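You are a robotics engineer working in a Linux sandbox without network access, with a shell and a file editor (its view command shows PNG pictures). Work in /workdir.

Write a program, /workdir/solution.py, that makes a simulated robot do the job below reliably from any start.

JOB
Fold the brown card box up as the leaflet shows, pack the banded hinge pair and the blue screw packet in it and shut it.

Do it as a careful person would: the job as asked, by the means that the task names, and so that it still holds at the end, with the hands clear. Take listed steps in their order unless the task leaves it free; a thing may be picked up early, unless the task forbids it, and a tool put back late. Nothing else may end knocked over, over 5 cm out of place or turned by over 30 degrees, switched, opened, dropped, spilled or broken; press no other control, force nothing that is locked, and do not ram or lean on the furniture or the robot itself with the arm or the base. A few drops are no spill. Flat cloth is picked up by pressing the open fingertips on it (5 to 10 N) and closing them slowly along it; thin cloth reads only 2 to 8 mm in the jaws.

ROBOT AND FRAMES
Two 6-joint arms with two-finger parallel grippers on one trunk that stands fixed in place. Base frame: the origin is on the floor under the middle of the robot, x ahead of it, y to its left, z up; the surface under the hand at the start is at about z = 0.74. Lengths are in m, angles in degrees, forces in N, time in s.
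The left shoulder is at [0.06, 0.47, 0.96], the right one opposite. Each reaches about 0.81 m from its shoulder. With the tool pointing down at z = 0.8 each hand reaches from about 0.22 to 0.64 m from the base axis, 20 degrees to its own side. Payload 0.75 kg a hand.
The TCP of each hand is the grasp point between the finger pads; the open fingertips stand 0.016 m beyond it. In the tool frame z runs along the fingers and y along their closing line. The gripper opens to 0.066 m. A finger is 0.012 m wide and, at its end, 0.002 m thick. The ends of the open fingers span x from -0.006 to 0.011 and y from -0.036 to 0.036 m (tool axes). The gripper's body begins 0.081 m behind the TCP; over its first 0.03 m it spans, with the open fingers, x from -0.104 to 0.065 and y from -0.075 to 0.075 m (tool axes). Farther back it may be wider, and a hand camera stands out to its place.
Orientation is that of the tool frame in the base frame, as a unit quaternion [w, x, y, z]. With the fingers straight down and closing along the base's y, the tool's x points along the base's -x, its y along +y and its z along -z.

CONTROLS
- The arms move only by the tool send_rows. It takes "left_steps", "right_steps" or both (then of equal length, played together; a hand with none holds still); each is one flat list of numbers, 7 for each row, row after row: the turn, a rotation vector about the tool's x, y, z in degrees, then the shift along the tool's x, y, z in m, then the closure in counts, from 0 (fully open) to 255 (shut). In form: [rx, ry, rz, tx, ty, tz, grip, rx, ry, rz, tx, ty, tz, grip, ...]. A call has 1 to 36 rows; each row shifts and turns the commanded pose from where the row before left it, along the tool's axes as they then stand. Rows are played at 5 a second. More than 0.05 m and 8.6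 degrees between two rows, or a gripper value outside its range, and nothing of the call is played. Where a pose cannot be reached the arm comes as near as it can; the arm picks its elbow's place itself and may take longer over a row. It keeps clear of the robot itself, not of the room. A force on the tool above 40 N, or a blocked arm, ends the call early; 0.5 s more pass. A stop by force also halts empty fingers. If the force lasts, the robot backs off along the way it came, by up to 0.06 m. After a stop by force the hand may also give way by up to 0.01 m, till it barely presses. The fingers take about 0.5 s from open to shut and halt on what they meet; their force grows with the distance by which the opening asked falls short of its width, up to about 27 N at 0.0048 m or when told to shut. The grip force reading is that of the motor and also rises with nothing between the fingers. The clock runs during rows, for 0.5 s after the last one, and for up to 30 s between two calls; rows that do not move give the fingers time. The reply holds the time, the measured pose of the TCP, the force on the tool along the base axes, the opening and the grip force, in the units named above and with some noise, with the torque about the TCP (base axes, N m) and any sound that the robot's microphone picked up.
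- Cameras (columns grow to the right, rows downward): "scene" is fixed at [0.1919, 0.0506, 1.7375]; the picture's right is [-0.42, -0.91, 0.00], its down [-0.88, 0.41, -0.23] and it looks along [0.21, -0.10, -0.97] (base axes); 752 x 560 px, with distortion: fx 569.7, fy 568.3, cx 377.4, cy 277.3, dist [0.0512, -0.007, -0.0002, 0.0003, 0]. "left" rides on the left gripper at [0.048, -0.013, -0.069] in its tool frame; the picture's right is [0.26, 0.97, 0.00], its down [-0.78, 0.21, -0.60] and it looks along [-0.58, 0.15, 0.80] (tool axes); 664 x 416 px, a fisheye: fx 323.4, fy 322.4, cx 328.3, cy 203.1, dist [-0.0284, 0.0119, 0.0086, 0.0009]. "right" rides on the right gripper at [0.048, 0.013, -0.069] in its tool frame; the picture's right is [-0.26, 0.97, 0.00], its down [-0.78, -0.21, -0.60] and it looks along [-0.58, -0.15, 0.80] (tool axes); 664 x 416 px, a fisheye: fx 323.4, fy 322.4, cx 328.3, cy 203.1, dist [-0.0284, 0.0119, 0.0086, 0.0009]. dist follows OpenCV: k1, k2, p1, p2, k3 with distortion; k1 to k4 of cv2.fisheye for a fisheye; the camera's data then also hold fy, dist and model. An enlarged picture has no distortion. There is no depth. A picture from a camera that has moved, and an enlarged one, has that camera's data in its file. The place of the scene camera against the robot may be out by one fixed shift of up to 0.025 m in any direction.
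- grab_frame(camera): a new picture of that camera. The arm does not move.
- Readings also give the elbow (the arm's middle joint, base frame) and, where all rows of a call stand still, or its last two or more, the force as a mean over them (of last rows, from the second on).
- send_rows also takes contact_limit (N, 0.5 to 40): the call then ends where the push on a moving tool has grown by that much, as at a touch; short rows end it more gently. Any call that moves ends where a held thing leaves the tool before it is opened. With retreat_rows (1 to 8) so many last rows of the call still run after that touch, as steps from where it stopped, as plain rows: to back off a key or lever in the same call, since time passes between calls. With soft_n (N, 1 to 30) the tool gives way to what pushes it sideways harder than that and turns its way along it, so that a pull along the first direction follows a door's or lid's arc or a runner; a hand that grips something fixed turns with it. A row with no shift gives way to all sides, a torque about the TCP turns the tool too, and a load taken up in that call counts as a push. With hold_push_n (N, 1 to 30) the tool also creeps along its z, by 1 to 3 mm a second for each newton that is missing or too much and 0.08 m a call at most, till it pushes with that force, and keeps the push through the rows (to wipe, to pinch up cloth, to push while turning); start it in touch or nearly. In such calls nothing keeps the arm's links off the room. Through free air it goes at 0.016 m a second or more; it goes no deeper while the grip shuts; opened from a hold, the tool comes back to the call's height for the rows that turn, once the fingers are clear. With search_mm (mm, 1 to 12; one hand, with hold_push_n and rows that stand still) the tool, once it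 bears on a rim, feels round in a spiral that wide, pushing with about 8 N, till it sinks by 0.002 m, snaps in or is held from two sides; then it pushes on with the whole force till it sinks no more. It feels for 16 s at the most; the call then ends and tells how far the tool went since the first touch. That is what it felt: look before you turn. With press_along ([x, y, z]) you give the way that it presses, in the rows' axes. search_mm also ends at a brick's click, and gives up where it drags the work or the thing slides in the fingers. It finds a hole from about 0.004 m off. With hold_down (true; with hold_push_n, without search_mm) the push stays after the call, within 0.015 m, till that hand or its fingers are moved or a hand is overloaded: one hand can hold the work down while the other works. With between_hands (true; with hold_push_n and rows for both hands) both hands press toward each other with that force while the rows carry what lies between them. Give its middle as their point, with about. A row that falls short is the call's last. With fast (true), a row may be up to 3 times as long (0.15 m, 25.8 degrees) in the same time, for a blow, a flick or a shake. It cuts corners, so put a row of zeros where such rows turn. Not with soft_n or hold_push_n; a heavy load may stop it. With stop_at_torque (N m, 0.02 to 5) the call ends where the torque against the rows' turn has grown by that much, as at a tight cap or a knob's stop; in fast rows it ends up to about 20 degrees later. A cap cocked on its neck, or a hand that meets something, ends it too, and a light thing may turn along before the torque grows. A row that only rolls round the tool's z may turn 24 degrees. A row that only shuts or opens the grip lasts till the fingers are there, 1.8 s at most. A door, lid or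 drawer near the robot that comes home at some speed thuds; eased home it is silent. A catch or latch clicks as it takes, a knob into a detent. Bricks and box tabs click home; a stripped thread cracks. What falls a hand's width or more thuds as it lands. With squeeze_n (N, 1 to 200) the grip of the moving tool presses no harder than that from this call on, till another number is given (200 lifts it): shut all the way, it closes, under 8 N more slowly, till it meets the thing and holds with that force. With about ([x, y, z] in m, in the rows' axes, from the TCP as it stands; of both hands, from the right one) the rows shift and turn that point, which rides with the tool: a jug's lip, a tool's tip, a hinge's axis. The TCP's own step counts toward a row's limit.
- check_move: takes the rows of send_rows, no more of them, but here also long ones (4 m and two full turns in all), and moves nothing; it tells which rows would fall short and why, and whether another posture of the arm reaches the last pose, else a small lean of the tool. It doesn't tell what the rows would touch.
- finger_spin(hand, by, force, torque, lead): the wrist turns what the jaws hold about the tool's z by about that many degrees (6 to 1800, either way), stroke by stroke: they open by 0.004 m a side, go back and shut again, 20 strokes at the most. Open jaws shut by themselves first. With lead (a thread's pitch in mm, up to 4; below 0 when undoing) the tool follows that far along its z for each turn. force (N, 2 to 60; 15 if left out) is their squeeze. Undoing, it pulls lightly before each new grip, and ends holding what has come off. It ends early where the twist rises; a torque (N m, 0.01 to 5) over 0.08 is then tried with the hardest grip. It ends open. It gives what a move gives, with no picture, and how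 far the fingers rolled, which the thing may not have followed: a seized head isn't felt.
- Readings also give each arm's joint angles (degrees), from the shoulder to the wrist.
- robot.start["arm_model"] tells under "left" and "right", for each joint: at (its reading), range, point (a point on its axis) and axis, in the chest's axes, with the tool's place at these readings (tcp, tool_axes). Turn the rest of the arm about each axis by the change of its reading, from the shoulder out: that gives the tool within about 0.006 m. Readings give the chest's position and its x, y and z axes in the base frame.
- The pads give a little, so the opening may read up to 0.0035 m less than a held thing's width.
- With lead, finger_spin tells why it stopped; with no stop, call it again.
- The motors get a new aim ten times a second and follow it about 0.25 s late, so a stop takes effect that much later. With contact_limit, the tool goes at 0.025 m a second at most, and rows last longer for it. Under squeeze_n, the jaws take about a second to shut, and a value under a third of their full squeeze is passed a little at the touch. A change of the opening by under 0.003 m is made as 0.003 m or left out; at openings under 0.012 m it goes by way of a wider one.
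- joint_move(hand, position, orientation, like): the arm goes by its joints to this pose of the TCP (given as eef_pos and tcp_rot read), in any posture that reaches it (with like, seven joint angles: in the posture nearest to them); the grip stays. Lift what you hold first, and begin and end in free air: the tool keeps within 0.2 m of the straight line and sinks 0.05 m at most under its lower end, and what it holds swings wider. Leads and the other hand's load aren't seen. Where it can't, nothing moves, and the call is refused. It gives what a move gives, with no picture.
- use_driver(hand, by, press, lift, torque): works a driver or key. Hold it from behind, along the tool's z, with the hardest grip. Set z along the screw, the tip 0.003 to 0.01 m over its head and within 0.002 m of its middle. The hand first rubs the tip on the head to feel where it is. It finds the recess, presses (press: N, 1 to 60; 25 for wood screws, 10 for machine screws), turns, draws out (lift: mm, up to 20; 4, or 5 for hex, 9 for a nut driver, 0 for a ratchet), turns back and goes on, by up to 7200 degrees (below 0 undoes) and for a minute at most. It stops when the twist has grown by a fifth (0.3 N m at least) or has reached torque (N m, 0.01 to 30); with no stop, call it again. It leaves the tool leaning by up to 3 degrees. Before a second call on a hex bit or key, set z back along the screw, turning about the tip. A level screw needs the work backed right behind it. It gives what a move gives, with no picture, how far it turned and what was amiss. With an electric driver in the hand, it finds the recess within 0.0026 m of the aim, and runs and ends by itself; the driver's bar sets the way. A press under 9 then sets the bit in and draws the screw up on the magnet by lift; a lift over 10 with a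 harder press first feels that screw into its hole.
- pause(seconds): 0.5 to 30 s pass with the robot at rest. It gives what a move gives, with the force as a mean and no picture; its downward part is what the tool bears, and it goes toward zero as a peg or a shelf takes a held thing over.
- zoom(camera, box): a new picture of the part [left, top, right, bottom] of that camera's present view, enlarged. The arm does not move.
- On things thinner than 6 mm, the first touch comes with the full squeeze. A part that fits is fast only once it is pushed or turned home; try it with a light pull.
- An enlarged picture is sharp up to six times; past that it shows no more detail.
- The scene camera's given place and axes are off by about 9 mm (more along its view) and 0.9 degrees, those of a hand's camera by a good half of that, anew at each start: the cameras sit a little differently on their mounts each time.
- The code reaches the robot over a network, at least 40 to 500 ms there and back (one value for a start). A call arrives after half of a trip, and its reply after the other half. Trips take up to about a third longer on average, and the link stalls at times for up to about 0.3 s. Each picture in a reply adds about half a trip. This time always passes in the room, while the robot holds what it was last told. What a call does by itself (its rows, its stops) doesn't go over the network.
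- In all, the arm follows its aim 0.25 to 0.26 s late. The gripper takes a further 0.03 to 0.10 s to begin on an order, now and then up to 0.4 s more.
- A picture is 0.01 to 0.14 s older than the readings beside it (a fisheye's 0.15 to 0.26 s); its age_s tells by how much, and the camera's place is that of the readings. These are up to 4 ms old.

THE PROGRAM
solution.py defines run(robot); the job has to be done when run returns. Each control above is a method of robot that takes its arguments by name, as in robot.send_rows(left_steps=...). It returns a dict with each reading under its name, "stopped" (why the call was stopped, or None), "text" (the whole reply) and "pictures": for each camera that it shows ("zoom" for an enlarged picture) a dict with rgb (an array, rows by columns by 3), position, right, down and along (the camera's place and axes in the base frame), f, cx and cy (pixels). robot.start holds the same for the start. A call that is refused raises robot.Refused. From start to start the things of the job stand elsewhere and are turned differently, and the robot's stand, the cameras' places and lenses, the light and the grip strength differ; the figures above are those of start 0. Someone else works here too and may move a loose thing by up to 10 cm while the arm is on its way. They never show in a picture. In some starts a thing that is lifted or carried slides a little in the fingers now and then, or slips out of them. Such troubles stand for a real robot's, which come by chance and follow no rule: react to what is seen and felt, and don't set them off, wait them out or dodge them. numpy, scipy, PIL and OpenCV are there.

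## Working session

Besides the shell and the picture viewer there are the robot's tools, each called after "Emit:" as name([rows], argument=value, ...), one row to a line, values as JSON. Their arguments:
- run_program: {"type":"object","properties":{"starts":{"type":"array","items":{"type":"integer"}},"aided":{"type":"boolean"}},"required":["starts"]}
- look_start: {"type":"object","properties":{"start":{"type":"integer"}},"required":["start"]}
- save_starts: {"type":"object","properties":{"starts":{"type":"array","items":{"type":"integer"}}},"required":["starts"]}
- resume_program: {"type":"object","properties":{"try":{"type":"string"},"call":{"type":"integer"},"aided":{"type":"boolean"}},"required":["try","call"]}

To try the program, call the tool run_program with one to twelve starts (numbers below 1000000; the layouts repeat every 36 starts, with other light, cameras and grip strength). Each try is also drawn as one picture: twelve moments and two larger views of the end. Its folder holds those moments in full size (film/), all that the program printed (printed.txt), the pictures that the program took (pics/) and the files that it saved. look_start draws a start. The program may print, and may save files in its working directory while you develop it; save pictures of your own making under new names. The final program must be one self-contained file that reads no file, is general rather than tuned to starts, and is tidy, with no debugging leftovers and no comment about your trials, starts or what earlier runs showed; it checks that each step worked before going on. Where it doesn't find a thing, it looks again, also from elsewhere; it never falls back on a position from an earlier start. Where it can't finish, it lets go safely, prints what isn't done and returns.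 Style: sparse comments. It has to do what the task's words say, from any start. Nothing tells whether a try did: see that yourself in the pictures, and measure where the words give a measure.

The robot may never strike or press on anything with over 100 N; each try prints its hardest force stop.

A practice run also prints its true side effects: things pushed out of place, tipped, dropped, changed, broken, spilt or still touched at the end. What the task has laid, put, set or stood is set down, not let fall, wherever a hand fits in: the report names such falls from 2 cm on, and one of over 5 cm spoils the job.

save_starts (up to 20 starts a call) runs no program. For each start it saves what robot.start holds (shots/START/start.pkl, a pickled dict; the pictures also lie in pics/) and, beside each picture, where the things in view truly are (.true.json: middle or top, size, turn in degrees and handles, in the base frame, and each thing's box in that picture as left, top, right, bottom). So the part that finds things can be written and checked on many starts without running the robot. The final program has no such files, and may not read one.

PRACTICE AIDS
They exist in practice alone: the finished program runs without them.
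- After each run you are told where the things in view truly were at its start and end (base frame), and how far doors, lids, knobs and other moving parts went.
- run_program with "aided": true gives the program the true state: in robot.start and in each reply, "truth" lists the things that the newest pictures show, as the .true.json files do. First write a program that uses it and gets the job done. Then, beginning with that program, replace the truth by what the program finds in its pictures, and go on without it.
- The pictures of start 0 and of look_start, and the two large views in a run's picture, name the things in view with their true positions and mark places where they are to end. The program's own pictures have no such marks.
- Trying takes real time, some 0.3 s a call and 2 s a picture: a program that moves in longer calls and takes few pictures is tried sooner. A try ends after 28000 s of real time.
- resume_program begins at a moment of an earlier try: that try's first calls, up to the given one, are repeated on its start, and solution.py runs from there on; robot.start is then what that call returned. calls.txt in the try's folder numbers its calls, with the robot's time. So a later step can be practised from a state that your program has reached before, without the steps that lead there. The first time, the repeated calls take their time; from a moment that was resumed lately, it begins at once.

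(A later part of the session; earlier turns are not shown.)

```bash
cd /workdir; cat src/c_eye.py src/d_look.py
```

```text
# ---------------------------------------------------------------- seeing

def picture_pose(picture):
    u, _, v = np.linalg.svd(np.array([picture['right'], picture['down'], picture['along']]).T)
    return 1000 * np.array(picture['position']), u @ v


def disc(radius):
    return cv2.getStructuringElement(cv2.MORPH_ELLIPSE, (2 * radius + 1, 2 * radius + 1))


def closed(mask, radius=2):
    return cv2.morphologyEx(mask.astype(np.uint8), cv2.MORPH_CLOSE, disc(radius))


def sample(image, uv, order=1):
    return ndimage.map_coordinates(image, [uv[:, 1], uv[:, 0]], order=order, mode='nearest')


class View:
    """A picture without distortion: what in it is card, and where its camera stood."""

    def __init__(self, picture, camera=None, q=None):
        self.camera, self.q = camera, q
        self.given = self.pose = picture_pose(picture)
        self.f = picture['f']
        fisheye = picture.get('model') == 'fisheye'
        self.size = (920, 620) if fisheye else picture['rgb'].shape[1::-1]
        self.centre = vec(*self.size) / 2 if fisheye else vec(picture['cx'], picture['cy'])
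        lens = np.array([[self.f, 0, picture['cx']], [0, picture.get('fy', self.f), picture['cy']], [0, 0, 1]])
        plain = np.array([[self.f, 0, self.centre[0]], [0, self.f, self.centre[1]], [0, 0, 1]])
        maps = (cv2.fisheye if fisheye else cv2).initUndistortRectifyMap(
            lens, np.array(picture.get('dist', np.zeros(5)), float), np.eye(3), plain, self.size, cv2.CV_32FC1)
        self.rgb = cv2.GaussianBlur(cv2.remap(picture['rgb'], *maps, cv2.INTER_LINEAR).astype(np.float32), (0, 0), 0.8)
        red, green, blue = self.rgb.transpose(2, 0, 1)
        unclipped = np.maximum(red, green * (green / (blue + 1)) ** 0.75)
        red = red + (unclipped - red) * np.clip((red - 235) / 12, 0, 1)
        self.light = red + green + blue
        self.bright = np.percentile(self.light, 90)
        warm = (red - blue) / (self.light + 20)
        grey = warm[(self.light > 0.4 * self.bright) & (warm < 0.09)]
        self.warm = warm - (np.median(grey) if len(grey) > 3000 else 0.01)
        self.card = closed(cv2.morphologyEx((self.warm > 0.072).astype(np.uint8), cv2.MORPH_OPEN, disc(1)))
        self.frame = cv2.remap(np.ones(picture['rgb'].shape[:2], np.uint8), *maps, cv2.INTER_NEAREST)
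        self.hide(self.blank())

    def hide(self, mask):
        """Takes out what is too dark or covered by the robot, and measures the distance to the card's outline."""
        dark = self.light < self.bright * np.where(np.abs(self.warm - 0.075) < 0.035, 0.3, 0.17)
        self.known = self.frame & (mask == 0) & (1 - cv2.morphologyEx(dark.astype(np.uint8), cv2.MORPH_OPEN, disc(2)))
        card, bare = self.known & self.card, self.known & (1 - self.card)
        self.distance = cv2.distanceTransform(1 - card, cv2.DIST_L2, 5) - cv2.distanceTransform(1 - bare, cv2.DIST_L2, 5)
        self.distance -= 0.5 * np.sign(self.distance)
        self.clear = cv2.erode(self.known, disc(4), borderValue=0)

    def project(self, points, pose=None):
        p, R = pose or self.pose
        c = (points - p) @ R
        return self.centre + self.f * c[:, :2] / np.maximum(c[:, 2:], 15)

    def blank(self):
        return np.zeros(self.size[::-1], np.uint8)

    def draw(self, box):
        mask = self.blank()
        for corners in box.place(CORNERS).values():
            cv2.fillConvexPoly(mask, cv2.convexHull(np.round(16 * self.project(corners)).astype(np.int32)), 1, shift=4)
        return mask

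    def outline(self, box):
        """The points of the box's edges that lie on its outline here, per panel."""
        inner = cv2.erode(closed(self.draw(box)), disc(1))
        chosen = {}
        for name, points in box.place(EDGES).items():
            uv = self.project(points)
            keep = (sample(inner, uv, 0) == 0) & (sample(self.clear, uv, 0) > 0)
            if keep.any():
                chosen[name] = EDGES[name][keep]
        return chosen

    def misses(self, box, outline, pose=None):
        if not outline:
            return np.zeros(0)
        return sample(self.distance, self.project(np.vstack(list(box.place(outline).values())), pose))

    def mismatch(self, box):
        return cv2.countNonZero((self.draw(box) ^ self.card) & self.known)

    def from_above(self, image, low, high, step, height=CARD):
        """The picture as a map of the plane at that height; rows run along x."""
        x, y = np.mgrid[low[0]:high[0]:step, low[1]:high[1]:step]
        uv = self.project(np.c_[x.ravel(), y.ravel(), np.full(x.size, TABLE + height)]).astype(np.float32).reshape(*x.shape, 2)
        return cv2.remap(image, uv[..., 0], uv[..., 1], cv2.INTER_LINEAR)

    def plan(self, box, low, step, size):
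        shape, eye = np.zeros((size, size), np.float32), self.pose[0]
        for corners in box.place(CORNERS).values():
            flat = eye + (corners - eye) * (eye[2] - TABLE - CARD) / np.maximum(eye[2] - corners[:, 2:], 20)
            cv2.fillConvexPoly(shape, cv2.convexHull(np.round(16 * (flat[:, 1::-1] - low[::-1]) / step).astype(np.int32)), 1, shift=4)
        return shape


def solve(residuals, x, spread, scale, rounds=4, start=None):
    """Robust Gauss-Newton with a prior of that spread about the start; residuals are in pixels."""
    x, spread = np.array(x, float), np.asarray(spread, float)
    start = x.copy() if start is None else start
    for _ in range(rounds):
        r = residuals(x)
        J = np.array([(residuals(x + d) - residuals(x - d)) / 0.3 for d in 0.15 * np.eye(len(x))]).T
        weight = 0.1 / (1 + (r / scale) ** 2) ** 2 / max(scale / 2, 1) ** 2
        x -= np.linalg.solve(J.T @ (weight[:, None] * J) + np.diag(spread ** -2), J.T @ (weight * r) + (x - start) / spread ** 2)
    return x


def search(views, box, reach, turns, step=4):
    """The best place for the box within that reach and among those turns."""
    low, high = box.origin[:2] - 340, box.origin[:2] + 340
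    maps = [view.from_above(view.known * (2 * view.card.astype(np.float32) - 1), low - reach, high + reach, step) for view in views]
    best = -np.inf, box
    for yaw in box.yaw + np.asarray(turns):
        shapes = [view.plan(box._replace(yaw=yaw), low, step, 680 // step) for view in views]
        score = sum(cv2.matchTemplate(seen, 2 * shape - cv2.dilate(shape, disc(3)), cv2.TM_CCORR) for seen, shape in zip(maps, shapes))
        i, j = np.unravel_index(score.argmax(), score.shape)
        if score[i, j] > best[0]:
            best = score[i, j], box._replace(x=box.x + i * step - reach, y=box.y + j * step - reach, yaw=wrap(yaw))
    return best[1]


def refine(views, box, names=(), scales=(10, 4, 2)):
    """Fits the box's place and the named creases to the outlines."""
    def at(x):
        return Box(*x[:3], box.angles).folded(dict(zip(names, x[3:])))

    x = start = vec(*box[:3], *map(box.angle, names))
    for scale in scales:
        outlines = [view.outline(at(x)) for view in views]
        x = solve(lambda x: np.concatenate([view.misses(at(x), outline) for view, outline in zip(views, outlines)]),
                  x, [15, 15, 6] + [8] * len(names), scale, 3, start)
    return at(x)


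def agreement(views, box, names=PANELS):
    """The share of the outline of the named panels that lies on the card's edge, and how much of it is in view."""
    misses = np.concatenate([view.misses(box, {n: p for n, p in view.outline(box).items() if n in names}) for view in views])
    return (np.mean(np.abs(misses) < 2) if len(misses) else 0.0), len(misses)


def track(views, box, names, reach):
    box = search(views, box, reach, range(-reach // 5, reach // 5 + 1, 3))
    for scales in ((10, 4), (4, 2)):
        for name in names:
            box = min((box.folded({name: a}) for a in range(0, 130, 4)), key=lambda b: sum(view.mismatch(b) for view in views))
        box = refine(views, box, names, scales)
    return box
# ---------------------------------------------------------------- looking and calibrating

PARKED = {'left': Way(vec(300, 450, 980), tool(-50, 15), OPEN), 'right': Way(vec(300, -330, 990), tool(50, 15), OPEN)}
FINGER = vec(*[(x, y, z) for z, xs, ys in ((16, (-4, 9), (33, 36)), (-45, (-22, 27), (33, 57)), (-81, (-17, 22), (33, 58)))
               for x in xs for y in ys])
LANDMARKS = vec((80, -175, CARD), (-80, -175, CARD), (135, 0, CARD), (-135, 0, CARD), (120, 230, CARD), (-120, 230, CARD))
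RIM = np.vstack([CORNERS[name][CORNERS[name][:, 2] > 0][1::2] for name in PANELS if 'ear' in name or 'wing' in name or 'tab' in name])
# Per hand: joint offsets, the camera's shift and turn, the outline's bias. For the scene camera the last three only.
HAND_SPREAD = vec(1.5, 1, 1, 2.5, 2, 3, 5, 5, 6, 0.5, 0.5, 0.5, 0.5)
SCENE_SPREAD = vec(20, 20, 20, 1, 1, 1, 0.5)


def other(hand):
    return HANDS[1 - HANDS.index(hand)]


class Looker(Rig):
    """Knows where the box is, and how the arms' readings differ from the truth."""

    box = None
    scene_error = np.zeros(6)

    def park(self, *hands):
        self.swing(**{h: PARKED[h] for h in hands})

    def in_free_air(self, hand, q):
        balls, others = self.arms[hand].balls(q), self.arms[other(hand)].balls(self.arms[other(hand)].q)
        x, _, z, r = balls.T
        apart = np.linalg.norm(balls[:, None, :3] - others[:, :3], axis=2) - r[:, None] - others[:, 3]
        return bool(np.all(z - r - TABLE > np.clip(1.7 * (x + r - 540), 140, 300)) and apart.min() > 40)

    def pose(self, view, errors=None):
        if view.camera in HANDS:
            return self.arms[view.camera].camera(view.q[view.camera], errors)
        errors = self.scene_error if errors is None else errors
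        return view.given[0] + errors[:3], view.given[1] @ turn(errors[3:6])

    def placed(self, view):
        """Gives the view its camera's place as now known, and hides the robot in it."""
        view.pose, mask = self.pose(view), view.blank()
        for hand, arm in self.arms.items():
            if hand == view.camera:
                for side in (1, -1):
                    cv2.fillConvexPoly(mask, cv2.convexHull(np.int32(view.project(FINGER * (1, side, 1), arm.seat()))), 1)
                continue
            balls = arm.balls(view.q[hand])
            depth = (balls[:, :3] - view.pose[0]) @ view.pose[1][:, 2]
            for (u, v), r, d in zip(view.project(balls[:, :3]), balls[:, 3], depth):
                if d > r:
                    cv2.circle(mask, (int(u), int(v)), int(view.f * r / d), 1, -1)
        view.hide(cv2.dilate(mask, disc(8)))
        return view

    def view(self, camera, around=None):
        """A new picture; the scene's is enlarged around the given points."""
        if around is None:
            picture = self.robot.grab_frame(camera=camera)['pictures'][camera]
        else:
            whole = self.robot.start['pictures'][camera]
            eye, axes = picture_pose(whole)
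            c = (around - eye - self.scene_error[:3]) @ axes
            uv, size = vec(whole['cx'], whole['cy']) + whole['f'] * c[:, :2] / c[:, 2:], vec(*whole['rgb'].shape[1::-1])
            span = size * np.clip(((np.ptp(uv, axis=0) + 90) / size).max(), 0.2, 0.98)
            corner = np.clip((uv.min(0) + uv.max(0) - span) / 2, 0, size - span - 1)
            picture = self.robot.zoom(camera=camera, box=[int(x) for x in (*corner, *corner + span)])['pictures']['zoom']
        return self.placed(View(picture, camera, {h: arm.joints(self.reading) for h, arm in self.arms.items()}))

    def stand(self, **ways):
        """Swings there and comes to rest."""
        self.play({h: self.arms[h].swing(way) + [way] * 2 for h, way in ways.items()})
        for hand in ways:
            self.settle(hand)

    def telling_ways(self, hand, count):
        """Ways to see the flat blank, each chosen to tell the most about the arm's errors that the others leave open."""
        arm, rim = self.arms[hand], self.box.point(RIM)
        sample_view = self.placed(View(self.robot.start['pictures'][hand], hand, {h: a.q for h, a in self.arms.items()}))
        window = cv2.erode(sample_view.frame, disc(30), borderValue=0)
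        for side in (1, -1):
            hull = cv2.convexHull(np.int32(sample_view.project(FINGER * (1, side, 1), arm.mount)))
            cv2.polylines(cv2.fillConvexPoly(window, hull, 0), [hull], True, 0, 50)
        choices = []
        for yaw, azimuth, tilt, distance in product(range(-150, 151, 30), range(0, 360, 45), (0, 22, 44), (290, 370, 480)):
            R = rz(azimuth) @ ry(-tilt) @ rz(-azimuth) @ tool(yaw, 0) @ ry(25)
            way = arm.gaze(rim.mean(0), R, distance)
            q = arm.joints_for(way.tip, way.R)
            if (tilt or not azimuth) and arm.within(q, 10) and way.tip[0] > 250 and self.in_free_air(hand, q):
                seen = rim[sample(window, sample_view.project(rim, arm.camera(q)), 0) > 0]
                if len(seen) > 0.5 * len(rim):
                    J = np.array([(sample_view.project(seen, arm.camera(q, d)) - sample_view.project(seen, arm.camera(q, -d))).ravel() / 0.2
                                  for d in 0.1 * np.eye(12)]).T
                    choices.append((way, q, J.T @ J / 3))
        known, last = np.diag(HAND_SPREAD[:12] ** -2), arm.q
        for _ in range(count):
            choices.sort(key=lambda c: np.abs(c[1] - last).max() / 250 - np.linalg.slogdet(known + c[2])[1])
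            for i, (way, q, gain) in enumerate(choices):
                if all(self.in_free_air(hand, p) for p in np.linspace(last, q, 8)):
                    known, last = known + gain, q
                    del choices[i]
                    yield way
                    break

    def calibrate(self):
        """The flat blank is the target: its outline in many views gives each joint's offset and each camera's place."""
        views = [self.view('scene', self.box.point(RIM))]
        for hand in HANDS:
            for way in self.telling_ways(hand, 9):
                self.stand(**{hand: way})
                views.append(self.view(hand))
            self.park(hand)
        return self.fit_cameras(views)

    def fit_cameras(self, views):
        part = {'left': slice(3, 16), 'right': slice(16, 29), 'scene': slice(29, 36)}

        def project(x, view, points):
            return view.project(Box(*x[:3], {}).point(points), self.pose(view, x[part[view.camera]]))

        def marks(x):
            return np.concatenate([(project(x, view, LANDMARKS) - seen).ravel() for view, seen in zip(views, apparent)])

        def edges(x):
            return np.concatenate([sample(view.distance, project(x, view, points)) + x[part[view.camera]][-1]
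                                   for view, points in zip(views, outlines)])

        def adopt(x):
            self.box, self.scene_error = Box(*x[:3], {}), x[part['scene']][:6]
            for hand, arm in self.arms.items():
                arm.offset, arm.mount_error = x[part[hand]][:6], x[part[hand]][6:12]

        apparent = [view.project(search([view], self.box, 96, range(-15, 16, 3)).point(LANDMARKS)) for view in views]
        x = start = np.r_[self.box[:3], np.zeros(33)]
        spread = np.r_[30, 30, 5, HAND_SPREAD, HAND_SPREAD, SCENE_SPREAD]
        for scale in (60, 20, 8):
            x = solve(marks, x, spread * 4, scale, 2, start)
        for scale in (10, 5, 2.5, 1.5):
            adopt(x)
            outlines = [np.vstack([np.zeros((0, 3)), *self.placed(view).outline(self.box).values()]) for view in views]
            x = solve(edges, x, spread, scale, 3, start)
        adopt(x)
        self.fits = [agreement([self.placed(view)], self.box)[0] for view in views]
        good = np.sort(self.fits)[2] > 0.6
        self.x = x
        if not good:
            adopt(start)
        for hand in HANDS:
            self.settle(hand)
        return good

    def find_blank(self):
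        view = self.view('scene')
        self.box = refine([view], search([view], Box(420, 150, 0, {}), 240, range(0, 360, 6), 8))
        return agreement([view], self.box)[0]

    def post(self, hand):
        """Where a free hand watches from: each looks along the box from its own end."""
        side = self.arms[hand].side
        target = vec(np.clip(self.box.x, 330, 440), self.box.y + (0 if side > 0 else 115), TABLE)
        return self.arms[hand].gaze(target, tool(92 * side, 18), 420)

    def survey(self, close):
        self.stand(**{h: self.post(h) for h in HANDS})
        corners = np.vstack(list(self.box.place(CORNERS).values()))
        return [self.view('scene', corners if close else None)] + [self.view(h) for h in HANDS]

    def look(self, *names):
        """Finds the box again, and the angles of the named creases; if it is not where it was left, the search widens."""
        for reach in (60, 180, 240, 60):
            self.views = self.survey(reach == 60)
            box = track(self.views, self.box, names, reach)
            if agreement(self.views, box)[0] < 0.45:
                names = (*names, *(n for n in ('far side', 'near side', 'front wall', 'back wall') if n not in names))
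                continue
            moved, self.box = norm(box.origin - self.box.origin), box
            if moved < 70:
                return
        raise Failed('the box is not found again')
```

```bash
cd /workdir; cat src/f_items.py src/g_job.py
```

```text
# ---------------------------------------------------------------- the things to pack

# The mark is the part that has a colour of its own: the hinge pair's band, and all of the packet.
Kind = namedtuple('Kind', 'name length width height mark')
HINGE, PACKET = Kind('hinge pair', 123, 43, 18, 62), Kind('screw packet', 72, 42, 22, 72)
MAP_LOW, MAP_HIGH, CELL = vec(170, -470), vec(760, 330), 1.5
TABLE_MIDDLE = vec(*product((290, 580), (-330, 330)))
# The part of the table that the box and the hands need for folding.
WORK_LOW, WORK_HIGH = vec(235, -60), vec(522, 500)
GRIP_HEIGHT, CARRY_HEIGHT, TALLEST = 3, 72, 135


class Item(namedtuple('Item', 'kind x y yaw')):
    @property
    def origin(self):
        return vec(self.x, self.y, TABLE)

    def footprint(self, ends=0, sides=0):
        a, b = self.kind.length / 2 + ends, self.kind.width / 2 + sides
        return self.origin + vec(*product(np.linspace(-a, a, 17), np.linspace(-b, b, 9), [0])) @ rz(self.yaw).T


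def cells(points):
    return (np.asarray(points)[:, 1::-1] - MAP_LOW[::-1]) / CELL


def covered(points, like):
    return cv2.fillConvexPoly(np.zeros(like.shape, np.uint8), cv2.convexHull(np.int32(cells(points))), 1)


def vote(views, height, test):
    """Maps of how far the views agree that the test holds in the plane at that height: from -1 to 1, and 0 where none sees."""
    total, count = 0, 0
    for view in views:
        blue, warm, known = (view.from_above(image, MAP_LOW, MAP_HIGH, CELL, height) for image in (view.rgb[..., 2], view.warm, view.known))
        grey = blue[(known > 0) & (np.abs(warm) < 0.04) & (covered(TABLE_MIDDLE, known) > 0)]
        if len(grey) > 500:
            level = np.median(grey)
            around = cv2.medianBlur(np.uint8(np.where(known, blue, level)), 85)
            total, count = total + known * (2 * np.float32(test(blue / level, blue / (around + 1.0), warm)) - 1), count + known
    return np.float32(total / np.maximum(count, 1))


def looks_blue(light, contrast, warm):
    return [closed(warm < -0.13, 4)] * 2


def looks_banded(light, contrast, warm):
    """Paler than what lies around it, and cream or printed on."""
    pale = (contrast > 1.24) & (warm > -0.07) & (warm < 0.125)
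    body = closed(pale, 4)
    return body, body & ((warm > 0.035) | cv2.dilate(body & ~pale, disc(4)))


def looks_bare(light, contrast, warm):
    return (np.abs(warm) < 0.05) & (light > 0.5) & (light < 1.6)


def recognise(views, kind):
    """The best match of the thing's top, or None."""
    maps, best, half = vote(views, kind.height, looks_banded if kind is HINGE else looks_blue), (0.55, None), 54
    if np.ndim(maps) < 3:
        return None
    x, y = CELL * np.mgrid[-half:half + 1, -half:half + 1]
    for yaw in range(0, 180, 2):
        along, across = np.abs(x * cos(yaw) + y * sin(yaw)), np.abs(y * cos(yaw) - x * sin(yaw))
        mark, body, halo = ((along < length / 2 + rim) & (across < kind.width / 2 + rim)
                            for length, rim in ((kind.mark, 0), (kind.length, 0), (kind.length, 9)))
        score = sum(cv2.matchTemplate(seen, np.float32(mark / mark.sum() - rest / rest.sum()) / 4, cv2.TM_CCORR)
                    for seen, rest in zip(maps, (halo & ~body, halo & ~mark)))
        if score.max() > best[0]:
            place = MAP_LOW + CELL * (half + vec(*np.unravel_index(score.argmax(), score.shape)))
            best = score.max(), Item(kind, *place, yaw)
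    return best[1]


class Packer(Folder):
    """Finds the things to pack, and moves them with the right hand."""

    def scan(self):
        """Views of the table beside the box."""
        self.park('left')
        views = []
        for x, y, azimuth in ((470, -30, 75), (400, -130, 10), (500, -200, 25)):
            self.stand(right=self.arms['right'].gaze(vec(x, y, TABLE), tool(azimuth, 0), 400))
            views += [self.view('right'), self.view('scene')]
        return views

    def map_table(self):
        """Finds both things, the bare table, and how far each point is from whatever else stands on it."""
        for _ in range(2):
            views = self.scan()
            self.items = {kind: recognise(views, kind) for kind in (HINGE, PACKET)}
            if all(self.items.values()):
                break
        else:
            raise Failed('the things to pack are not found')
        votes = vote(views, 0, looks_bare)
        self.bare = closed((votes > -0.3) & (votes != 0), 3)
        self.bare |= cv2.dilate(self.under_box(self.box), disc(6))
        for item in self.items.values():
            self.bare |= covered(item.footprint(12, 12), self.bare)
        standing = cv2.erode(closed((self.bare == 0) & (votes < 0), 10), disc(14))
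        self.room = CELL * cv2.distanceTransform(1 - standing, cv2.DIST_L2, 5)

    def under_box(self, box):
        return np.bitwise_or.reduce([covered(corners, self.bare) for corners in box.place(CORNERS).values()])

    def find(self, kind):
        """Looks closely where the thing was last, and all over the table if it is not there."""
        arm, item = self.arms['right'], self.items[kind]
        for _ in range(3):
            azimuth = 10 if self.in_box(item) else atan(*(item.origin - arm.shoulder)[1::-1])
            ways = (arm.gaze(item.origin, tool(azimuth, tilt), 290) for tilt in range(0, 41, 5))
            self.stand(right=next((way for way in ways if arm.reaches(*way[:2])), PARKED['right']))
            seen = recognise([self.view('right')], kind)
            if seen and norm(seen.origin - item.origin) < 25:
                self.items[kind] = seen
                return seen
            item = seen or recognise(self.scan(), kind) or item
        raise Failed(f'the {kind.name} is not found')

    def in_box(self, item):
        return bool(np.all(np.abs(self.box.local(item.footprint())[:, :2]) < (93, 77)))

    def clearance(self, way):
        arm = self.arms['right']
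        balls = arm.balls(arm.solve(way))
        balls = balls[balls[:, 2] - balls[:, 3] < TABLE + TALLEST]
        return min(np.min(sample(self.room, cells(balls)) - balls[:, 3]), 40)

    def grasp(self, item):
        """The upright grip across the thing that keeps best clear, or None where it is out of reach."""
        arm, ways = self.arms['right'], [Way(item.origin + GRIP_HEIGHT * Z, tool(item.yaw + a, 0), OPEN) for a in (0, 180)]
        ways = [way for way in ways if all(arm.reaches(way.tip + up * Z, way.R) for up in (0, CARRY_HEIGHT + 15))]
        return max(ways, key=lambda way: self.clearance(way) + 5 * way.R[:, 0] @ (-0.7, -0.7, 0), default=None)

    def free_spot(self, item, keep_out):
        """The nearest place where the thing is out of the way and can be gripped, and to which it can be brought."""
        rest = self.items[PACKET if item.kind is HINGE else HINGE]
        free = self.bare & (1 - covered(rest.footprint(6, 6), self.bare))
        path = free & (1 - self.under_box(self.box))
        carried = self.grasp(item) is not None
        goals = [Item(item.kind, *p) for p in product(range(300, 580, 8), range(-330, -30, 8), (0, 45, 90, 135) if carried else [item.yaw])]
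        goals.sort(key=lambda goal: norm(goal.origin - item.origin) + abs(wrap(goal.yaw - item.yaw, 180)) / 3)
        for least, goal in product((5, -15), goals):
            if sample(keep_out, cells(goal.footprint(8, 8)), 0).any() or not sample(path, cells(goal.footprint(6, 17)), 0).all():
                continue
            way, line = self.grasp(goal), np.linspace(item.footprint(), goal.footprint(), 12).reshape(-1, 3)
            if way and self.arms['right'].reaches(way.tip + (8, 8, 80), way.R) and self.clearance(way) > least \
                    and np.mean(sample(self.bare if carried else path, cells(line), 0)) > 0.98:
                return goal
        raise Failed(f'there is no free place for the {item.kind.name}')

    def drag(self, item, goal):
        """Draws a thing that is too far away to grip by pressing on its top."""
        tips = [place.origin + item.kind.height * Z for place in (item, goal)]
        R = self.arms['right'].leaning(tips, 0, 57)
        if R is None:
            raise Failed(f'the {item.kind.name} is out of reach')
        first, last = (Way(tip + 6 * abs(R[2, 0]) * Z, R, 16, -8 * Z) for tip in tips)
        self.come('right', relaxed(first), Z * 90)
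        self.move('right', relaxed(first), first, speed=3, rows=3)
        self.move('right', last, speed=7)
        self.move('right', shifted(last, -np.clip(self.miss('right'), -20, 20) * (1, 1, 0)), rows=4)
        self.items[item.kind] = goal
        self.leave('right')

    def carry(self, item, goal, down):
        """Grips the thing, and sets it down at that way."""
        grip, up = self.grasp(item), CARRY_HEIGHT * Z
        self.come('right', grip, up + 15 * Z, 30)
        self.move('right', grip, speed=6)
        if self.miss('right')[2] > 7:
            raise Upset('a finger has landed on something')
        self.move('right', grip._replace(gap=0), rows=7, squeeze_n=200)
        width = self.gap('right')
        if not 14 < width < 50:
            raise Upset(f'the {item.kind.name} is not in the grip')
        down = down._replace(gap=0)
        try:
            for way, speed in ((shifted(grip._replace(gap=0), up), 10), (shifted(down, up), 18), (shifted(down, up), 5), (shifted(down, 9 * Z), 8)):
                self.move('right', way, speed=speed, carrying=True)
                self.settle('right')
                if self.gap('right') < 8:
                    raise Upset(f'the {item.kind.name} has slipped out')
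            self.move('right', down._replace(force=-4 * Z), speed=2, rows=5)
            if self.miss('right')[2] > 11:
                raise Upset(f'the {item.kind.name} does not reach the bottom')
        except Upset:
            self.put_back(grip)
            raise
        self.items[item.kind] = goal
        self.move('right', down._replace(gap=width + 11), rows=5)
        self.leave('right', -100 * down.R[:, 2])

    def put_back(self, grip):
        """Sets what the hand still holds down where it was taken."""
        way = relaxed(self.arms['right'].way)._replace(gap=0)
        if self.gap('right') > 8:
            self.move('right', way._replace(tip=vec(*way.tip[:2], TABLE + CARRY_HEIGHT + 10)),
                      shifted(grip._replace(gap=0), CARRY_HEIGHT * Z), grip._replace(gap=0, force=-4 * Z), speed=8)

    def shift(self, item, keep_out):
        goal = self.free_spot(item, keep_out)
        if self.grasp(item):
            self.carry(item, goal, self.grasp(goal))
        else:
            self.drag(item, goal)

    def put_in(self, item, y):
        """Lays the thing along the box; the hand leans as little as its reach allows."""
        ways = (self.at((0, y, CARD + GRIP_HEIGHT + item.kind.width / 2 * sin(lean)), rx(lean) @ tool(0, 0)) for lean in range(0, 21, 2))
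        way = next((way for way in ways if self.arms['right'].reaches(way.tip + CARRY_HEIGHT * Z, way.R)), None)
        if way is None:
            raise Upset('the box is out of reach')
        self.carry(item, Item(item.kind, *way.tip[:2], self.box.yaw), way)
# ---------------------------------------------------------------- the job

def turning_place(yaw):
    return Box(*(vec(340, 170, 0) - rz(yaw) @ MIDDLE)[:2], yaw, {})


class Job(Packer):
    """The steps in their order, each checked by a look and tried again where it has not worked."""

    outer_x = 405

    def attempt(self, *moves):
        try:
            for move in moves:
                move()
        except Upset:
            self.back_out()

    def place(self, x, y):
        for _ in range(10):
            box = self.box
            if abs(box.yaw) > 45:
                self.attempt(lambda: self.swivel(turning_place(box.yaw - np.clip(box.yaw, -50, 50))))
            elif abs(box.yaw) > 5 and box.angle('front wall') < 15:
                self.attempt(lambda: self.swivel(Box(x, y, 0, box.angles)))
            elif norm((box.x - x, box.y - y)) > 12:
                self.attempt(lambda: self.slide(x, y))
            elif abs(box.yaw) > 8 and box.angle('front wall') > 80:
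                self.attempt(self.square_tray)
            else:
                return
            self.look()
        raise Failed('the box does not slide to its place')

    def raise_panel(self, name, x, y, least, *pressing):
        for step in range(10):
            angle = self.box.angle(name)
            if angle >= least:
                return
            if angle < 7:
                self.place(x + 14 * (step % 3), y)
                self.attempt(lambda: self.lift_edge(name))
            elif angle < 55 or not pressing:
                self.attempt(lambda: self.stroke(name))
            else:
                self.attempt(lambda: self.press_over(name, *pressing))
            self.look(name)
        raise Failed(f'the {name} does not stay up')

    def get_ready(self):
        for _ in range(3):
            self.park(*HANDS)
            self.find_blank()
            if self.calibrate():
                return
        raise Failed('the flat box is not found')

    def needed_room(self):
        """What the blank sweeps on its way to the work, and the work itself."""
        room = covered(vec(*product(*zip(WORK_LOW, WORK_HIGH))), self.bare)
        for t in np.linspace(0, 1, 13):
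            box = self.box.toward(Box(410, 178, 0, {}), t) if abs(self.box.yaw) < 45 else turning_place(self.box.yaw * t)
            room |= cv2.dilate(self.under_box(box), disc(3 + round(8 * t)))
        return room

    def clear_way(self):
        """Sets aside the things to pack where they lie in the way of the folding."""
        self.map_table()
        room = self.needed_room()
        for _ in range(7):
            kinds = [kind for kind, item in self.items.items() if sample(room, cells(item.footprint()), 0).any()]
            if not kinds:
                return
            self.attempt(lambda: self.shift(self.find(kinds[-1]), room))
            self.find(kinds[-1])
        raise Failed('the table is not cleared for folding')

    def raise_sides(self):
        self.raise_panel('far side', 400, 178, 80, 40, 152, 30)
        self.raise_panel('near side', self.outer_x, 178, 80, 40, 152, 30)

    def fold_ears(self):
        self.place(398, 180)
        for side, x in (('far', -62), ('near', 62)):
            ears = [f'{side} {end} ear' for end in ('front', 'back')]
            for _ in range(3):
                todo = [ear for ear in ears if self.box.angle(ear) < 60]
                if not todo:
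                    break
                self.attempt(lambda: self.hold('right', (x, -110), tool(90, 45), 20), *[lambda ear=ear: self.fold_ear(ear) for ear in todo],
                             lambda: self.leave('right'))
                self.look()
            else:
                raise Failed(f'the {side} ears do not stay in')

    def hold_floor(self):
        self.hold('left', (0, 15), tool(-90, 46), 0)

    def fold_front(self):
        for _ in range(4):
            self.raise_panel('inner wall', 398, 178, 11)
            self.place(398, 200)
            self.attempt(self.hold_floor, self.scoop_front, lambda: self.leave('left'))
            self.look('front wall', 'inner wall')
            if self.box.angle('front wall') > 22:
                break
        else:
            raise Failed('the front wall does not come up')
        for _ in range(4):
            self.place(350, 150)
            self.heard = ''
            self.attempt(self.hold_floor, self.roll_front, lambda: self.leave('left'), lambda: self.park('left'),
                         lambda: self.tow(self.box._replace(x=338, y=30, yaw=0), 'right'), self.lock_front)
            self.look('front wall')
            if self.box.angle('front wall') > 80:
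                self.box = self.box.folded(dict(zip(FRONT, (90, 82, 98))))
                return
        raise Failed('the front wall does not lock')

    def crease_lid(self):
        self.raise_panel('flap', 395, 50, 52)
        self.raise_panel('near wing', self.outer_x, 55, 90, 46, 165, 15)
        self.raise_panel('far wing', 385, 55, 90, 46, 165, 15)

    def raise_lid(self):
        self.place(335, 48)
        for _ in range(3):
            self.attempt(lambda: self.hold('right', (-42, 36), tool(35, 19), 0), self.lift_lid, lambda: self.leave('right', Z * 70))
            self.look('back wall')
            if self.box.angle('back wall') > 26:
                return
        raise Failed('the back wall does not stay up')

    def pack(self):
        for kind in (HINGE, PACKET):
            for _ in range(8):
                self.look()
                item, hinge = self.find(kind), self.items[HINGE]
                if self.in_box(item):
                    break
                if self.grasp(item):
                    front = kind is HINGE or self.box.local(hinge.origin)[1] > 10
                    self.attempt(lambda: self.put_in(item, -21 if front else 35))
                else:
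                    self.attempt(lambda: self.shift(item, cv2.dilate(self.under_box(self.box), disc(28))))
            else:
                raise Failed(f'the {kind.name} is not in the box')

    def shut(self):
        for _ in range(3):
            self.attempt(self.lid_over, self.tuck)
            self.look('back wall', 'lid')
            if self.box.angle('lid') + self.box.angle('back wall') > 172:
                return
        raise Failed('the lid does not stay shut')
```

```bash
cd /workdir; cat dev/drive.py dev/ed.py dev/build.py dev/resume.txt; cat solution.py; ls runs | tail -20; ls runs/040_start0; cat dev/aid2.py
```

```text
"""Dev only: runs the job with a log of every move, and of the tracker's error against the truth."""
import sys,os,pickle,traceback;sys.path.insert(0,'/workdir/dev')
from aid2 import *
from tape import Count
import prog
LOG=None
def log(*a): print(*a,file=LOG,flush=True)
NAMES={HINGE:'banded hinge pair',PACKET:'blue screw packet'}
class Dev(Job):
    cheat=True;I={};bias=np.zeros(3);said={};seen='';T=None
    def note(s,r):
        super().note(r);s.seen+=r['text']+'\n';s.true(r)
    def true(s,r):
        s.I={**s.I,**{n:t for n,t in truth(r).items() if n in NAMES.values()}};b=true_box(r)
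        if b: s.T=b._replace(angles={**(s.T.angles if s.T else {}),**b.angles})
    def play(s,paths,**k):
        try: super().play(paths,**k)
        except Upset as e: s.seen+='UPSET '+str(e)[:60]+'\n';raise
        finally:
            f=sys._getframe(1)
            while f.f_code.co_name in('move','swing','stand','park','come','leave','survey'): f=f.f_back
            s.say(f'{f.f_code.co_name}/{sys._getframe(1).f_code.co_name[:2]}',*paths)
    def say(s,tag,*hs):
        r=s.reading
        odd=[l.replace('the held thing left the tool; the commanded pose is now the measured one','SLIP').replace('stopped in row','row')[:130] for l in s.seen.split('\n') if l.strip() and not l.startswith(('left_','right_','chest','t:','truth','left joints','right joints','stops so','hardest press'))];s.seen=''
        ch={n:v for n,v in (s.T.angles if s.T else {}).items() if abs(v-s.said.get(n,0))>2};s.said={**s.said,**ch}
        log(s.robot.n,tag,*[f"|{h[0]} e{s.miss(h).round().astype(int).tolist()} F{np.round(r[h+'_wrist_force']).astype(int).tolist()} w{s.gap(h):.0f}/{r[h+'_gripper_force']:.0f}".replace(', ',',') for h in hs],
            *[f'{short(n)}{v:.0f}' for n,v in ch.items()],*([f'@{s.T.x:.0f},{s.T.y:.0f},{s.T.yaw:.1f}'] if s.T else []),*['!'+x for x in odd])
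    def view(s,*a,**k):
        v=super().view(*a,**k);s.true(s.robot.last);return v
    def look(s,*names,**k):
        before=s.box;super().look(*names,**k);T=s.T
        if T is None: log('LOOK',np.array(s.box[:3]),*[f'{short(n)}{s.box.angle(n):.0f}' for n in names]);return
        T=Box(*(s.bias+T[:3]),T.angles);e=np.array(s.box[:3])-T[:3];e[2]=wrap(e[2]);d={n:s.box.angle(n)-T.angle(n) for n in PANELS}
        bad=np.abs(e).max()>6 or any(abs(d[n])>8 for n in names)
        log('LOOK',s.robot.n,'t%.0f'%s.reading['t'],e,*[f'{short(n)}{T.angle(n):.0f}{d[n]:+.0f}' for n in PANELS if n in names or abs(d[n])>12],'BAD'*int(bad),'agree %.2f'%agreement(s.views,s.box)[0])
        s.looks.append((s.robot.n,tuple(before),names,tuple(T)));pickle.dump(s.looks,open('looks.pkl','wb'))
        if s.cheat: s.box=T if bad else s.box.folded({n:T.angle(n) for n in d if abs(d[n])>12})
    def tell(s,tag,it):
        t=s.I.get(NAMES[it.kind]);log(tag,s.robot.n,it.kind.name[:5],np.array(it[1:]),*([np.array(it[1:3])-1000*np.array(t['centre'][:2]),'%.0f'%wrap(it.yaw-t['yaw'],180),'z%.0f tilt%s'%(1000*t['centre'][2],t.get('tilt'))] if t else []))
    def find(s,kind):
        it=super().find(kind);s.tell('FIND',it);return it
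    def free_spot(s,*a):
        it=super().free_spot(*a);log('SPOT',np.array(it[1:]),'clear %.0f'%s.clearance(s.grasp(it)));return it
    def map_table(s):
        super().map_table()
        for it in s.items.values(): s.tell('MAP',it)
        cv2.imwrite('map.png',np.uint8(np.dstack([s.bare*200,s.needed_room()*150,(s.room==0)*255]))[::-1,::-1])
    def attempt(s,*m):
        def wrapped(f):
            try: f()
            except Upset as e: log('ATTEMPT',e);raise
        super().attempt(*[lambda f=f:wrapped(f) for f in m])
STAGES=['get_ready','clear_way','raise_sides','fold_ears','fold_front','crease_lid','raise_lid','pack','shut']
def drive(robot,cls=Dev,last=None,skip=()):
    global LOG;LOG=open('log.txt','w');c=Count(robot);j=cls(c);j.looks=[];j.true(c.start);on=c.stage is None
    if not on:
        stage,run=c.stage.split('@');d=pickle.load(open(f'/workdir/runs/{run}/state_{stage}.pkl','rb'));j.__dict__.update(d);j.box=Box(*j.box)
    try:
        for name in STAGES:
            on=on or name==stage
            if not on or name in skip or not hasattr(j,name): continue
            log('##',name,c.n,'t%.0f'%j.reading['t'])
            if j.box: pickle.dump({**{k:v for k,v in j.__dict__.items() if k not in('robot','views','I','reading','looks','heard')},'box':tuple(j.box)},open(f'state_{name}.pkl','wb'))
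            getattr(j,name)()
            if name=='get_ready' and j.T: j.bias=wrap(np.array(j.box[:3])-j.T[:3])
            if name=='get_ready': log('CAL',np.round(j.fits,2).tolist(),np.array(j.box[:3])-j.T[:3] if j.T else '','\n',j.x[3:16],'\n',j.x[16:29],'\n',j.x[29:])
            if name==last: break
        print('DONE',name,'t%.0f'%j.reading['t'])
    except Failed as e: print('FAILED',name,e);log('FAILED',name,e)
    except Exception: print(traceback.format_exc()[-900:])
def sub(f,a,b):
    s=open(f).read();assert s.count(a)==1,(f,a,s.count(a));open(f,'w').write(s.replace(a,b))
def between(f,a,b,new):
    s=open(f).read();i=s.index(a);j=s.index(b,i) if b else len(s);open(f,'w').write(s[:i]+new+s[j:])
import glob
def source(): return '\n\n'.join(open(f).read() for f in sorted(glob.glob('/workdir/src/*.py')))
if __name__=='__main__':
    import sys
    open(sys.argv[1] if len(sys.argv)>1 else '/workdir/dev/prog.py','w').write(source())
lid 331
import sys;sys.path.insert(0,'/workdir/dev')
from drive import *
def run(robot): drive(robot)
037_start12
037_start19
037_start25
037_start27
037_start31
037_start33
037_start5
037_start8
038_start0
038_start24
038_start33
038_start8
039_start0
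039_start22
039_start24
039_start8
040_start0
040_start11
040_start12
040_start27
calls.txt
film
film.png
log.txt
looks.pkl
map.png
pics
printed.txt
solution.py
state_clear_way.pkl
state_fold_ears.pkl
state_fold_front.pkl
state_raise_sides.pkl
tape.pkl
"""Dev only: truth access and printing."""
import numpy as np
from prog import *
np.set_printoptions(precision=1,suppress=True,linewidth=200)
PIV={'back wall':(0,71.6),'near side':(-86.5,0),'front wall':(0,-71.6),'far side':(86.5,0)}
def rename(n): return n.replace('brown card box ','').replace('left','near').replace('right','far').replace('lid wing','wing').replace('lid flap','flap')
def truth(r): return {rename(t['name']):t for t in r.get('truth',[])}
def true_box(r):
    T=truth(r)
    if 'brown card box' not in T: return None
    A=[(0,0)];B=[T['brown card box']['centre'][:2]]
    for n,v in PIV.items():
        if n in T: A.append(v);B.append(T[n]['pivot'][:2])
    A=np.array(A,float);B=np.array(B)*1000;a=A-A.mean(0);b=B-B.mean(0)
    yaw=atan((a[:,0]*b[:,1]-a[:,1]*b[:,0]).sum(),(a*b).sum()) if len(A)>2 else T['brown card box']['yaw']
    return Box(*(B.mean(0)-rz(yaw)[:2,:2]@A.mean(0)),yaw,{n:t['now'] for n,t in T.items() if 'now' in t and n in PANELS})
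def short(n): return ''.join(x[0] for x in n.split()) if ' ' in n else n
def overlay(view,box,scale=.6):
    im=np.clip(view.rgb,0,255).astype(np.uint8)[...,::-1].copy();im[view.known==0]//=3
    for c in cv2.findContours(view.card,cv2.RETR_LIST,cv2.CHAIN_APPROX_NONE)[0]: im[c[:,0,1],c[:,0,0]]=(255,160,0)
    if box is not None:
        o=view.outline(box)
        if o:
            for (u,v),m in zip(view.project(np.vstack(list(box.place(o).values()))),view.misses(box,o)): cv2.circle(im,(int(round(u)),int(round(v))),1,(0,255,0) if abs(m)<2 else (0,0,255),-1)
    return cv2.resize(im,(int(920*scale),int(620*scale)),interpolation=cv2.INTER_AREA)
def sheet(ims,n=3,path='/tmp/a.png'):
    ims=list(ims)
    while len(ims)%n: ims.append(ims[0]*0)
    cv2.imwrite(path,np.vstack([np.hstack(ims[i:i+n]) for i in range(0,len(ims),n)]))
```

```bash
cd /workdir; cat dev/tape.py; grep -n "" runs/040_start0/log.txt | sed -n '/## fold_front/,$p' | cut -c1-190 | head -90
```

```text
"""Dev only: records a try's replies, and on resume_program replays them so the program regains its own state."""
import pickle, os, sys, glob, builtins, numpy as np, cv2, copy
def pack(r):
    r=dict(r);r['pictures']={k:{**c,'rgb':cv2.imencode('.png',c['rgb'],[cv2.IMWRITE_PNG_COMPRESSION,1])[1]} for k,c in r.get('pictures',{}).items()};return r
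def unpack(r):
    r=dict(r);r['pictures']={k:{**c,'rgb':cv2.imdecode(c['rgb'],1)} for k,c in r['pictures'].items()};return r
def load(run):
    f=open(glob.glob(f'/workdir/runs/{run}*/tape.pkl')[0],'rb');out=[]
    while 1:
        try: out.append(pickle.load(f))
        except EOFError: return out
class Tape:
    def __init__(s,robot,old=None):
        s.robot=robot;s.old=old or [];s.n=0;s.out=open('tape.pkl','wb') if robot else None;s.say=builtins.print;s.warned=False
        if robot:
            s.Refused=robot.Refused
            if robot.start['t']>0:
                run,n=open('/workdir/dev/resume.txt').read().split();s.old=load(run)[:int(n)+1]
                assert abs(s.old[-1][2]['t']-robot.start['t'])<0.6,(s.old[-1][2]['t'],robot.start['t'])
                builtins.print=lambda *a,**k: s.say(*a,**k) if s.n>=len(s.old)-1 else None
        else: s.Refused=RuntimeError
        s.start=unpack(s.old[0][2]) if s.old else robot.start
        s.keep('start',{},s.start)
    def keep(s,name,k,r):
        if s.out: pickle.dump((name,k,pack(r)),s.out);s.out.flush()
    def __getattr__(s,name):
        def call(**k):
            if s.n+1<len(s.old):
                s.n+=1;n0,k0,r=s.old[s.n];assert n0==name,(s.n,n0,name)
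                for a in k:
                    if a.endswith('steps') and not s.warned and (a not in k0 or len(k[a])!=len(k0[a]) or np.abs(np.array(k[a])-k0[a]).max()>1e-3): s.say('REPLAY DIFFERS at call',s.n);s.warned=True
                if s.out: pickle.dump((n0,k0,r),s.out)
                return unpack(r)
            if not s.robot: raise SystemExit('tape ends')
            r=getattr(s.robot,name)(**k);s.n+=1;s.keep(name,k,r);return r
        return call

class Count:
    """No replay: only records, numbering the calls on from the resumed one."""
    def __init__(s,robot):
        s.robot=robot;s.start=robot.start;s.Refused=robot.Refused;s.stage,s.n=None,0;s.out=open('tape.pkl','wb')
        if robot.start['t']>0: s.stage,n=open('/workdir/dev/resume.txt').read().split();s.n=int(n)
        for i in range(s.n+1): pickle.dump(('start',{},pack(s.start) if i==s.n else {**s.start,'pictures':{}}),s.out)
    def __getattr__(s,name):
        def call(**k):
            r=s.last=getattr(s.robot,name)(**k);s.n+=1;pickle.dump((name,k,pack(r)),s.out);s.out.flush();return r
        return call
222:## fold_front 280 t778
223:282 lift_edge/sw |l e[-1,1,2] F[-5,6,1] w56/0 |r e[0,-1,-2] F[3,1,0] w66/0 @406,173,0.0
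224:283 lift_edge/mo |l e[0,-1,-2] F[0,0,1] w56/0 @406,173,0.0
225:284 lift_edge/mo |l e[-1,1,-2] F[7,-8,19] w56/1 @406,173,0.0
226:285 lift_edge/mo |l e[-1,0,-2] F[4,-7,18] w56/0 @406,173,0.0
227:286 lift_edge/mo |l e[-1,1,-2] F[3,-4,16] w56/1 @406,173,0.0
228:287 lift_edge/mo |l e[-1,2,-2] F[7,-7,20] w56/0 @406,173,0.0
229:288 lift_edge/mo |l e[-3,3,-2] F[6,-12,19] w53/7 @405,176,0.0
230:289 lift_edge/mo |l e[-5,8,-2] F[-1,-2,21] w50/7 wt13 iw35 @404,181,-0.7
231:290 let_go/mo |l e[-3,6,0] F[-5,6,15] w50/8 @404,178,0.2
232:291 let_go/mo |l e[0,3,-1] F[0,0,9] w65/0 wt0 iw14 @405,175,0.7
233:292 let_go/mo |l e[1,-1,2] F[-5,7,1] w66/0 @405,175,0.7
234:293 let_go/mo |l e[0,-1,5] F[-1,2,-2] w66/0 @405,175,0.7
235:295 look/st |l e[-4,-1,1] F[4,1,1] w66/0 |r e[1,2,1] F[-1,-3,-1] w66/0 @405,175,0.7
236:LOOK 298 t817 [-0.  -0.9 -0.5] iw14-2  agree 0.84
237:299 hold/sw |l e[3,3,1] F[-2,3,1] w66/0 |r e[0,-2,0] F[2,2,1] w66/0 @405,175,0.7
238:300 hold/mo |l e[0,-3,-1] F[0,0,1] w66/0 @405,175,0.7
239:301 hold/mo |l e[-2,0,-1] F[0,-2,14] w66/0 @405,175,0.7
240:302 tow/to |l e[-4,0,0] F[0,-4,7] w66/0 @403,196,1.1
241:303 tow/to |l e[-5,-1,0] F[-4,0,10] w66/0 @407,195,1.4
242:304 slide/mo |l e[0,-1,2] F[0,0,-3] w66/0 @407,196,1.3
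243:305 look/st |l e[2,2,1] F[4,2,1] w66/0 |r e[2,1,-2] F[-5,-4,-1] w66/0 @407,196,1.3
244:LOOK 308 t836 [-0.4 -0.8 -0.3]  agree 0.85
245:309 hold/sw |l e[-4,-2,-2] F[1,0,2] w20/0 |r e[1,0,-2] F[3,2,1] w66/0 @407,196,1.3
246:310 hold/mo |l e[3,1,1] F[-2,0,2] w1/0 @407,196,1.3
247:311 hold/mo |l e[-1,1,-1] F[2,-1,19] w1/0 @407,196,1.3
248:312 scoop_front/sw |r e[-4,-1,-3] F[-3,-4,1] w66/0 @407,196,1.3
249:313 scoop_front/mo |r e[0,0,2] F[-4,-3,3] w66/0 @407,196,1.3
250:314 scoop_front/mo |r e[3,0,-1] F[-4,-4,1] w66/0 fw2 wt3 iw16 @407,196,1.3
251:315 scoop_front/mo |r e[5,-4,-5] F[-1,-4,-2] w66/0 fw25 wt7 iw21 @407,196,1.3
252:316 scoop_front/mo |r e[6,-1,3] F[-5,-8,1] w66/0 fw88 @407,196,1.3
253:318 scoop_front/mo |r e[2,0,2] F[0,0,-2] w66/0 fw50 wt3 iw16 @407,196,1.4
254:319 <lambda>/mo |l e[1,0,2] F[0,0,-3] w1/0 @407,196,1.4
255:320 look/st |l e[1,1,3] F[1,0,-3] w66/0 |r e[1,0,1] F[0,-1,-2] w66/0 @407,196,1.4
256:LOOK 323 t880 [-0.3 -0.3 -0.5] fw50+1 iw16+1  agree 0.84
257:324 hold/sw |l e[-2,0,-2] F[-3,3,1] w66/0 |r e[0,-2,-1] F[4,2,0] w66/0 @407,196,1.4
258:325 hold/mo |l e[-1,0,-1] F[0,-1,2] w66/0 @407,196,1.4
259:326 hold/mo |l e[0,0,-1] F[1,-1,14] w66/0 @408,195,1.5
260:327 tow/to |l e[5,7,-1] F[5,3,13] w65/0 fw46 @367,157,-1.3
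261:328 tow/to |l e[3,7,-1] F[1,5,10] w66/1 @358,149,-1.3
262:329 slide/mo |l e[0,-1,1] F[-1,0,-2] w66/0 @356,147,-1.4
263:330 look/st |l e[-2,2,2] F[4,0,0] w66/0 |r e[2,2,-1] F[-1,-2,0] w66/0 @356,147,-1.4
264:LOOK 333 t901 [-0.3 -0.5 -0.4]  agree 0.72
265:334 hold/sw |l e[0,-2,-4] F[1,0,2] w18/0 |r e[-1,-3,3] F[2,1,0] w66/0 @356,147,-1.4
266:335 hold/mo |l e[1,0,1] F[-2,1,2] w1/0 @356,147,-1.4
267:336 hold/mo |l e[-1,1,-1] F[2,0,21] w1/0 @356,147,-1.4
268:337 roll_front/sw |r e[0,1,-5] F[-2,-2,2] w30/0 @356,147,-1.4
269:338 roll_front/mo |r e[0,1,2] F[-2,-3,3] w30/0 @356,147,-1.4
270:339 roll_front/mo |r e[2,0,2] F[-2,-5,2] w30/0 fw87 @356,147,-1.4
271:340 roll_front/mo |r e[2,8,18] F[-1,-1,13] w24/22 ns85 fw89 wt37 iw110 ffe90 @356,147,-1.4
272:341 roll_front/mo |r e[2,2,14] F[-1,-4,14] w12/24 ns87 fs87 wt52 iw122 @356,147,-1.4
273:342 <lambda>/mo |l e[1,0,1] F[0,-1,-3] w1/0 wt60 iw120 @357,149,-1.6
274:343 <lambda>/sw |l e[4,-1,0] F[3,1,0] w66/0 @357,151,-1.8
275:344 tow/to |r e[1,8,12] F[1,6,8] w8/25 @346,41,-1.7
276:345 tow/to |r e[2,7,12] F[2,5,7] w8/26 @345,30,-1.1
277:346 lock_front/mo |r e[2,9,12] F[-1,2,12] w8/25 @345,23,-1.4
278:347 lock_front/mo |r e[2,10,12] F[-1,1,12] w9/27 @345,20,-1.4
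279:348 lock_front/mo |r e[1,10,11] F[-1,1,10] w11/27 wt62 iw118 @345,18,-1.3
280:349 lock_front/mo |r e[0,9,9] F[-2,0,9] w15/27 @344,15,-1.6
281:350 lock_front/mo |r e[2,0,10] F[1,-1,12] w8/25 @345,18,-1.1
282:351 lock_front/mo |r e[2,7,9] F[-1,0,10] w9/27 @345,18,-1.3
283:352 lock_front/mo |r e[2,8,9] F[-2,0,8] w11/27 @345,17,-1.4
284:353 lock_front/mo |r e[1,7,8] F[-2,-2,9] w14/27 @344,15,-1.6
285:354 lock_front/mo |r e[1,8,7] F[-2,-1,9] w16/28 @344,15,-1.6
286:355 lock_front/mo |r e[2,-1,8] F[1,-2,12] w8/25 @346,17,-1.3
287:356 lock_front/mo |r e[2,5,7] F[0,0,8] w9/26 @346,16,-1.5
288:357 lock_front/mo |r e[1,6,8] F[-1,-3,9] w11/27 @345,15,-1.6
289:358 lock_front/mo |r e[1,7,8] F[-2,-2,9] w14/28 @345,15,-1.6
290:359 lock_front/mo |r e[0,8,8] F[-1,-2,10] w16/27 @344,14,-2.0
291:360 lock_front/mo |r e[1,-1,5] F[0,0,9] w8/27 @344,17,-1.3
292:361 lock_front/mo |r e[0,2,4] F[-3,-2,6] w9/27 @343,13,-1.6
293:362 lock_front/mo |r e[1,5,8] F[-3,-3,10] w10/27 @344,14,-1.6
294:363 lock_front/mo |r e[-1,6,8] F[-2,-2,8] w13/27 bw2 @343,13,-1.8
295:364 lock_front/mo |r e[0,7,8] F[-2,-5,9] w16/27 @343,13,-1.8
296:365 lock_front/mo |r e[1,-2,2] F[2,0,7] w8/26 bw-1 @343,16,-1.3
297:366 lock_front/mo |r e[-1,1,2] F[-2,-3,5] w9/27 @342,13,-1.6
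298:367 lock_front/mo |r e[0,5,7] F[-2,-6,10] w10/27 bw3 @343,13,-1.3
299:368 lock_front/mo |r e[0,6,10] F[0,-2,9] w12/27 @343,13,-1.3
300:369 lock_front/mo |r e[0,7,9] F[-2,-2,10] w16/27 @343,13,-1.3
301:370 release/mo |r e[-1,2,1] F[1,0,1] w34/1 wt49 iw112 @342,4,-1.4
302:371 release/mo |r e[-1,0,0] F[0,0,-3] w34/2 lid2 wt45 iw104 @340,-9,-1.1
303:372 look/st |l e[1,1,0] F[-2,0,-1] w66/0 |r e[0,-1,1] F[3,2,0] w66/0 ns83 fw52 wt34 iw70 @341,-17,-0.3
304:LOOK 375 t996 [ 0.3 -0.3 -0.4] fw52-1 wt34+20 iw70-16  agree 0.96
305:376 hold/sw |l e[-1,0,2] F[-3,6,1] w66/0 |r e[2,1,0] F[3,2,1] w66/0 bw-0 lid0 @341,-17,-0.2
306:377 hold/mo |l e[0,0,0] F[0,0,2] w66/0 @341,-17,-0.2
307:378 hold/mo |l e[0,1,-1] F[1,-2,14] w66/0 @341,-18,-0.4
308:379 tow/to |l e[-2,-3,-1] F[2,-6,10] w66/0 fw49 @356,125,3.6
309:380 tow/to |l e[-4,-6,-1] F[-2,-5,15] w66/0 @357,125,3.6
310:381 slide/mo |l e[3,0,0] F[0,0,-3] w66/0 @358,128,3.6
311:382 look/st |l e[2,-1,0] F[4,0,1] w66/0 |r e[-1,3,-2] F[-3,-3,0] w66/0 @358,128,3.7
```

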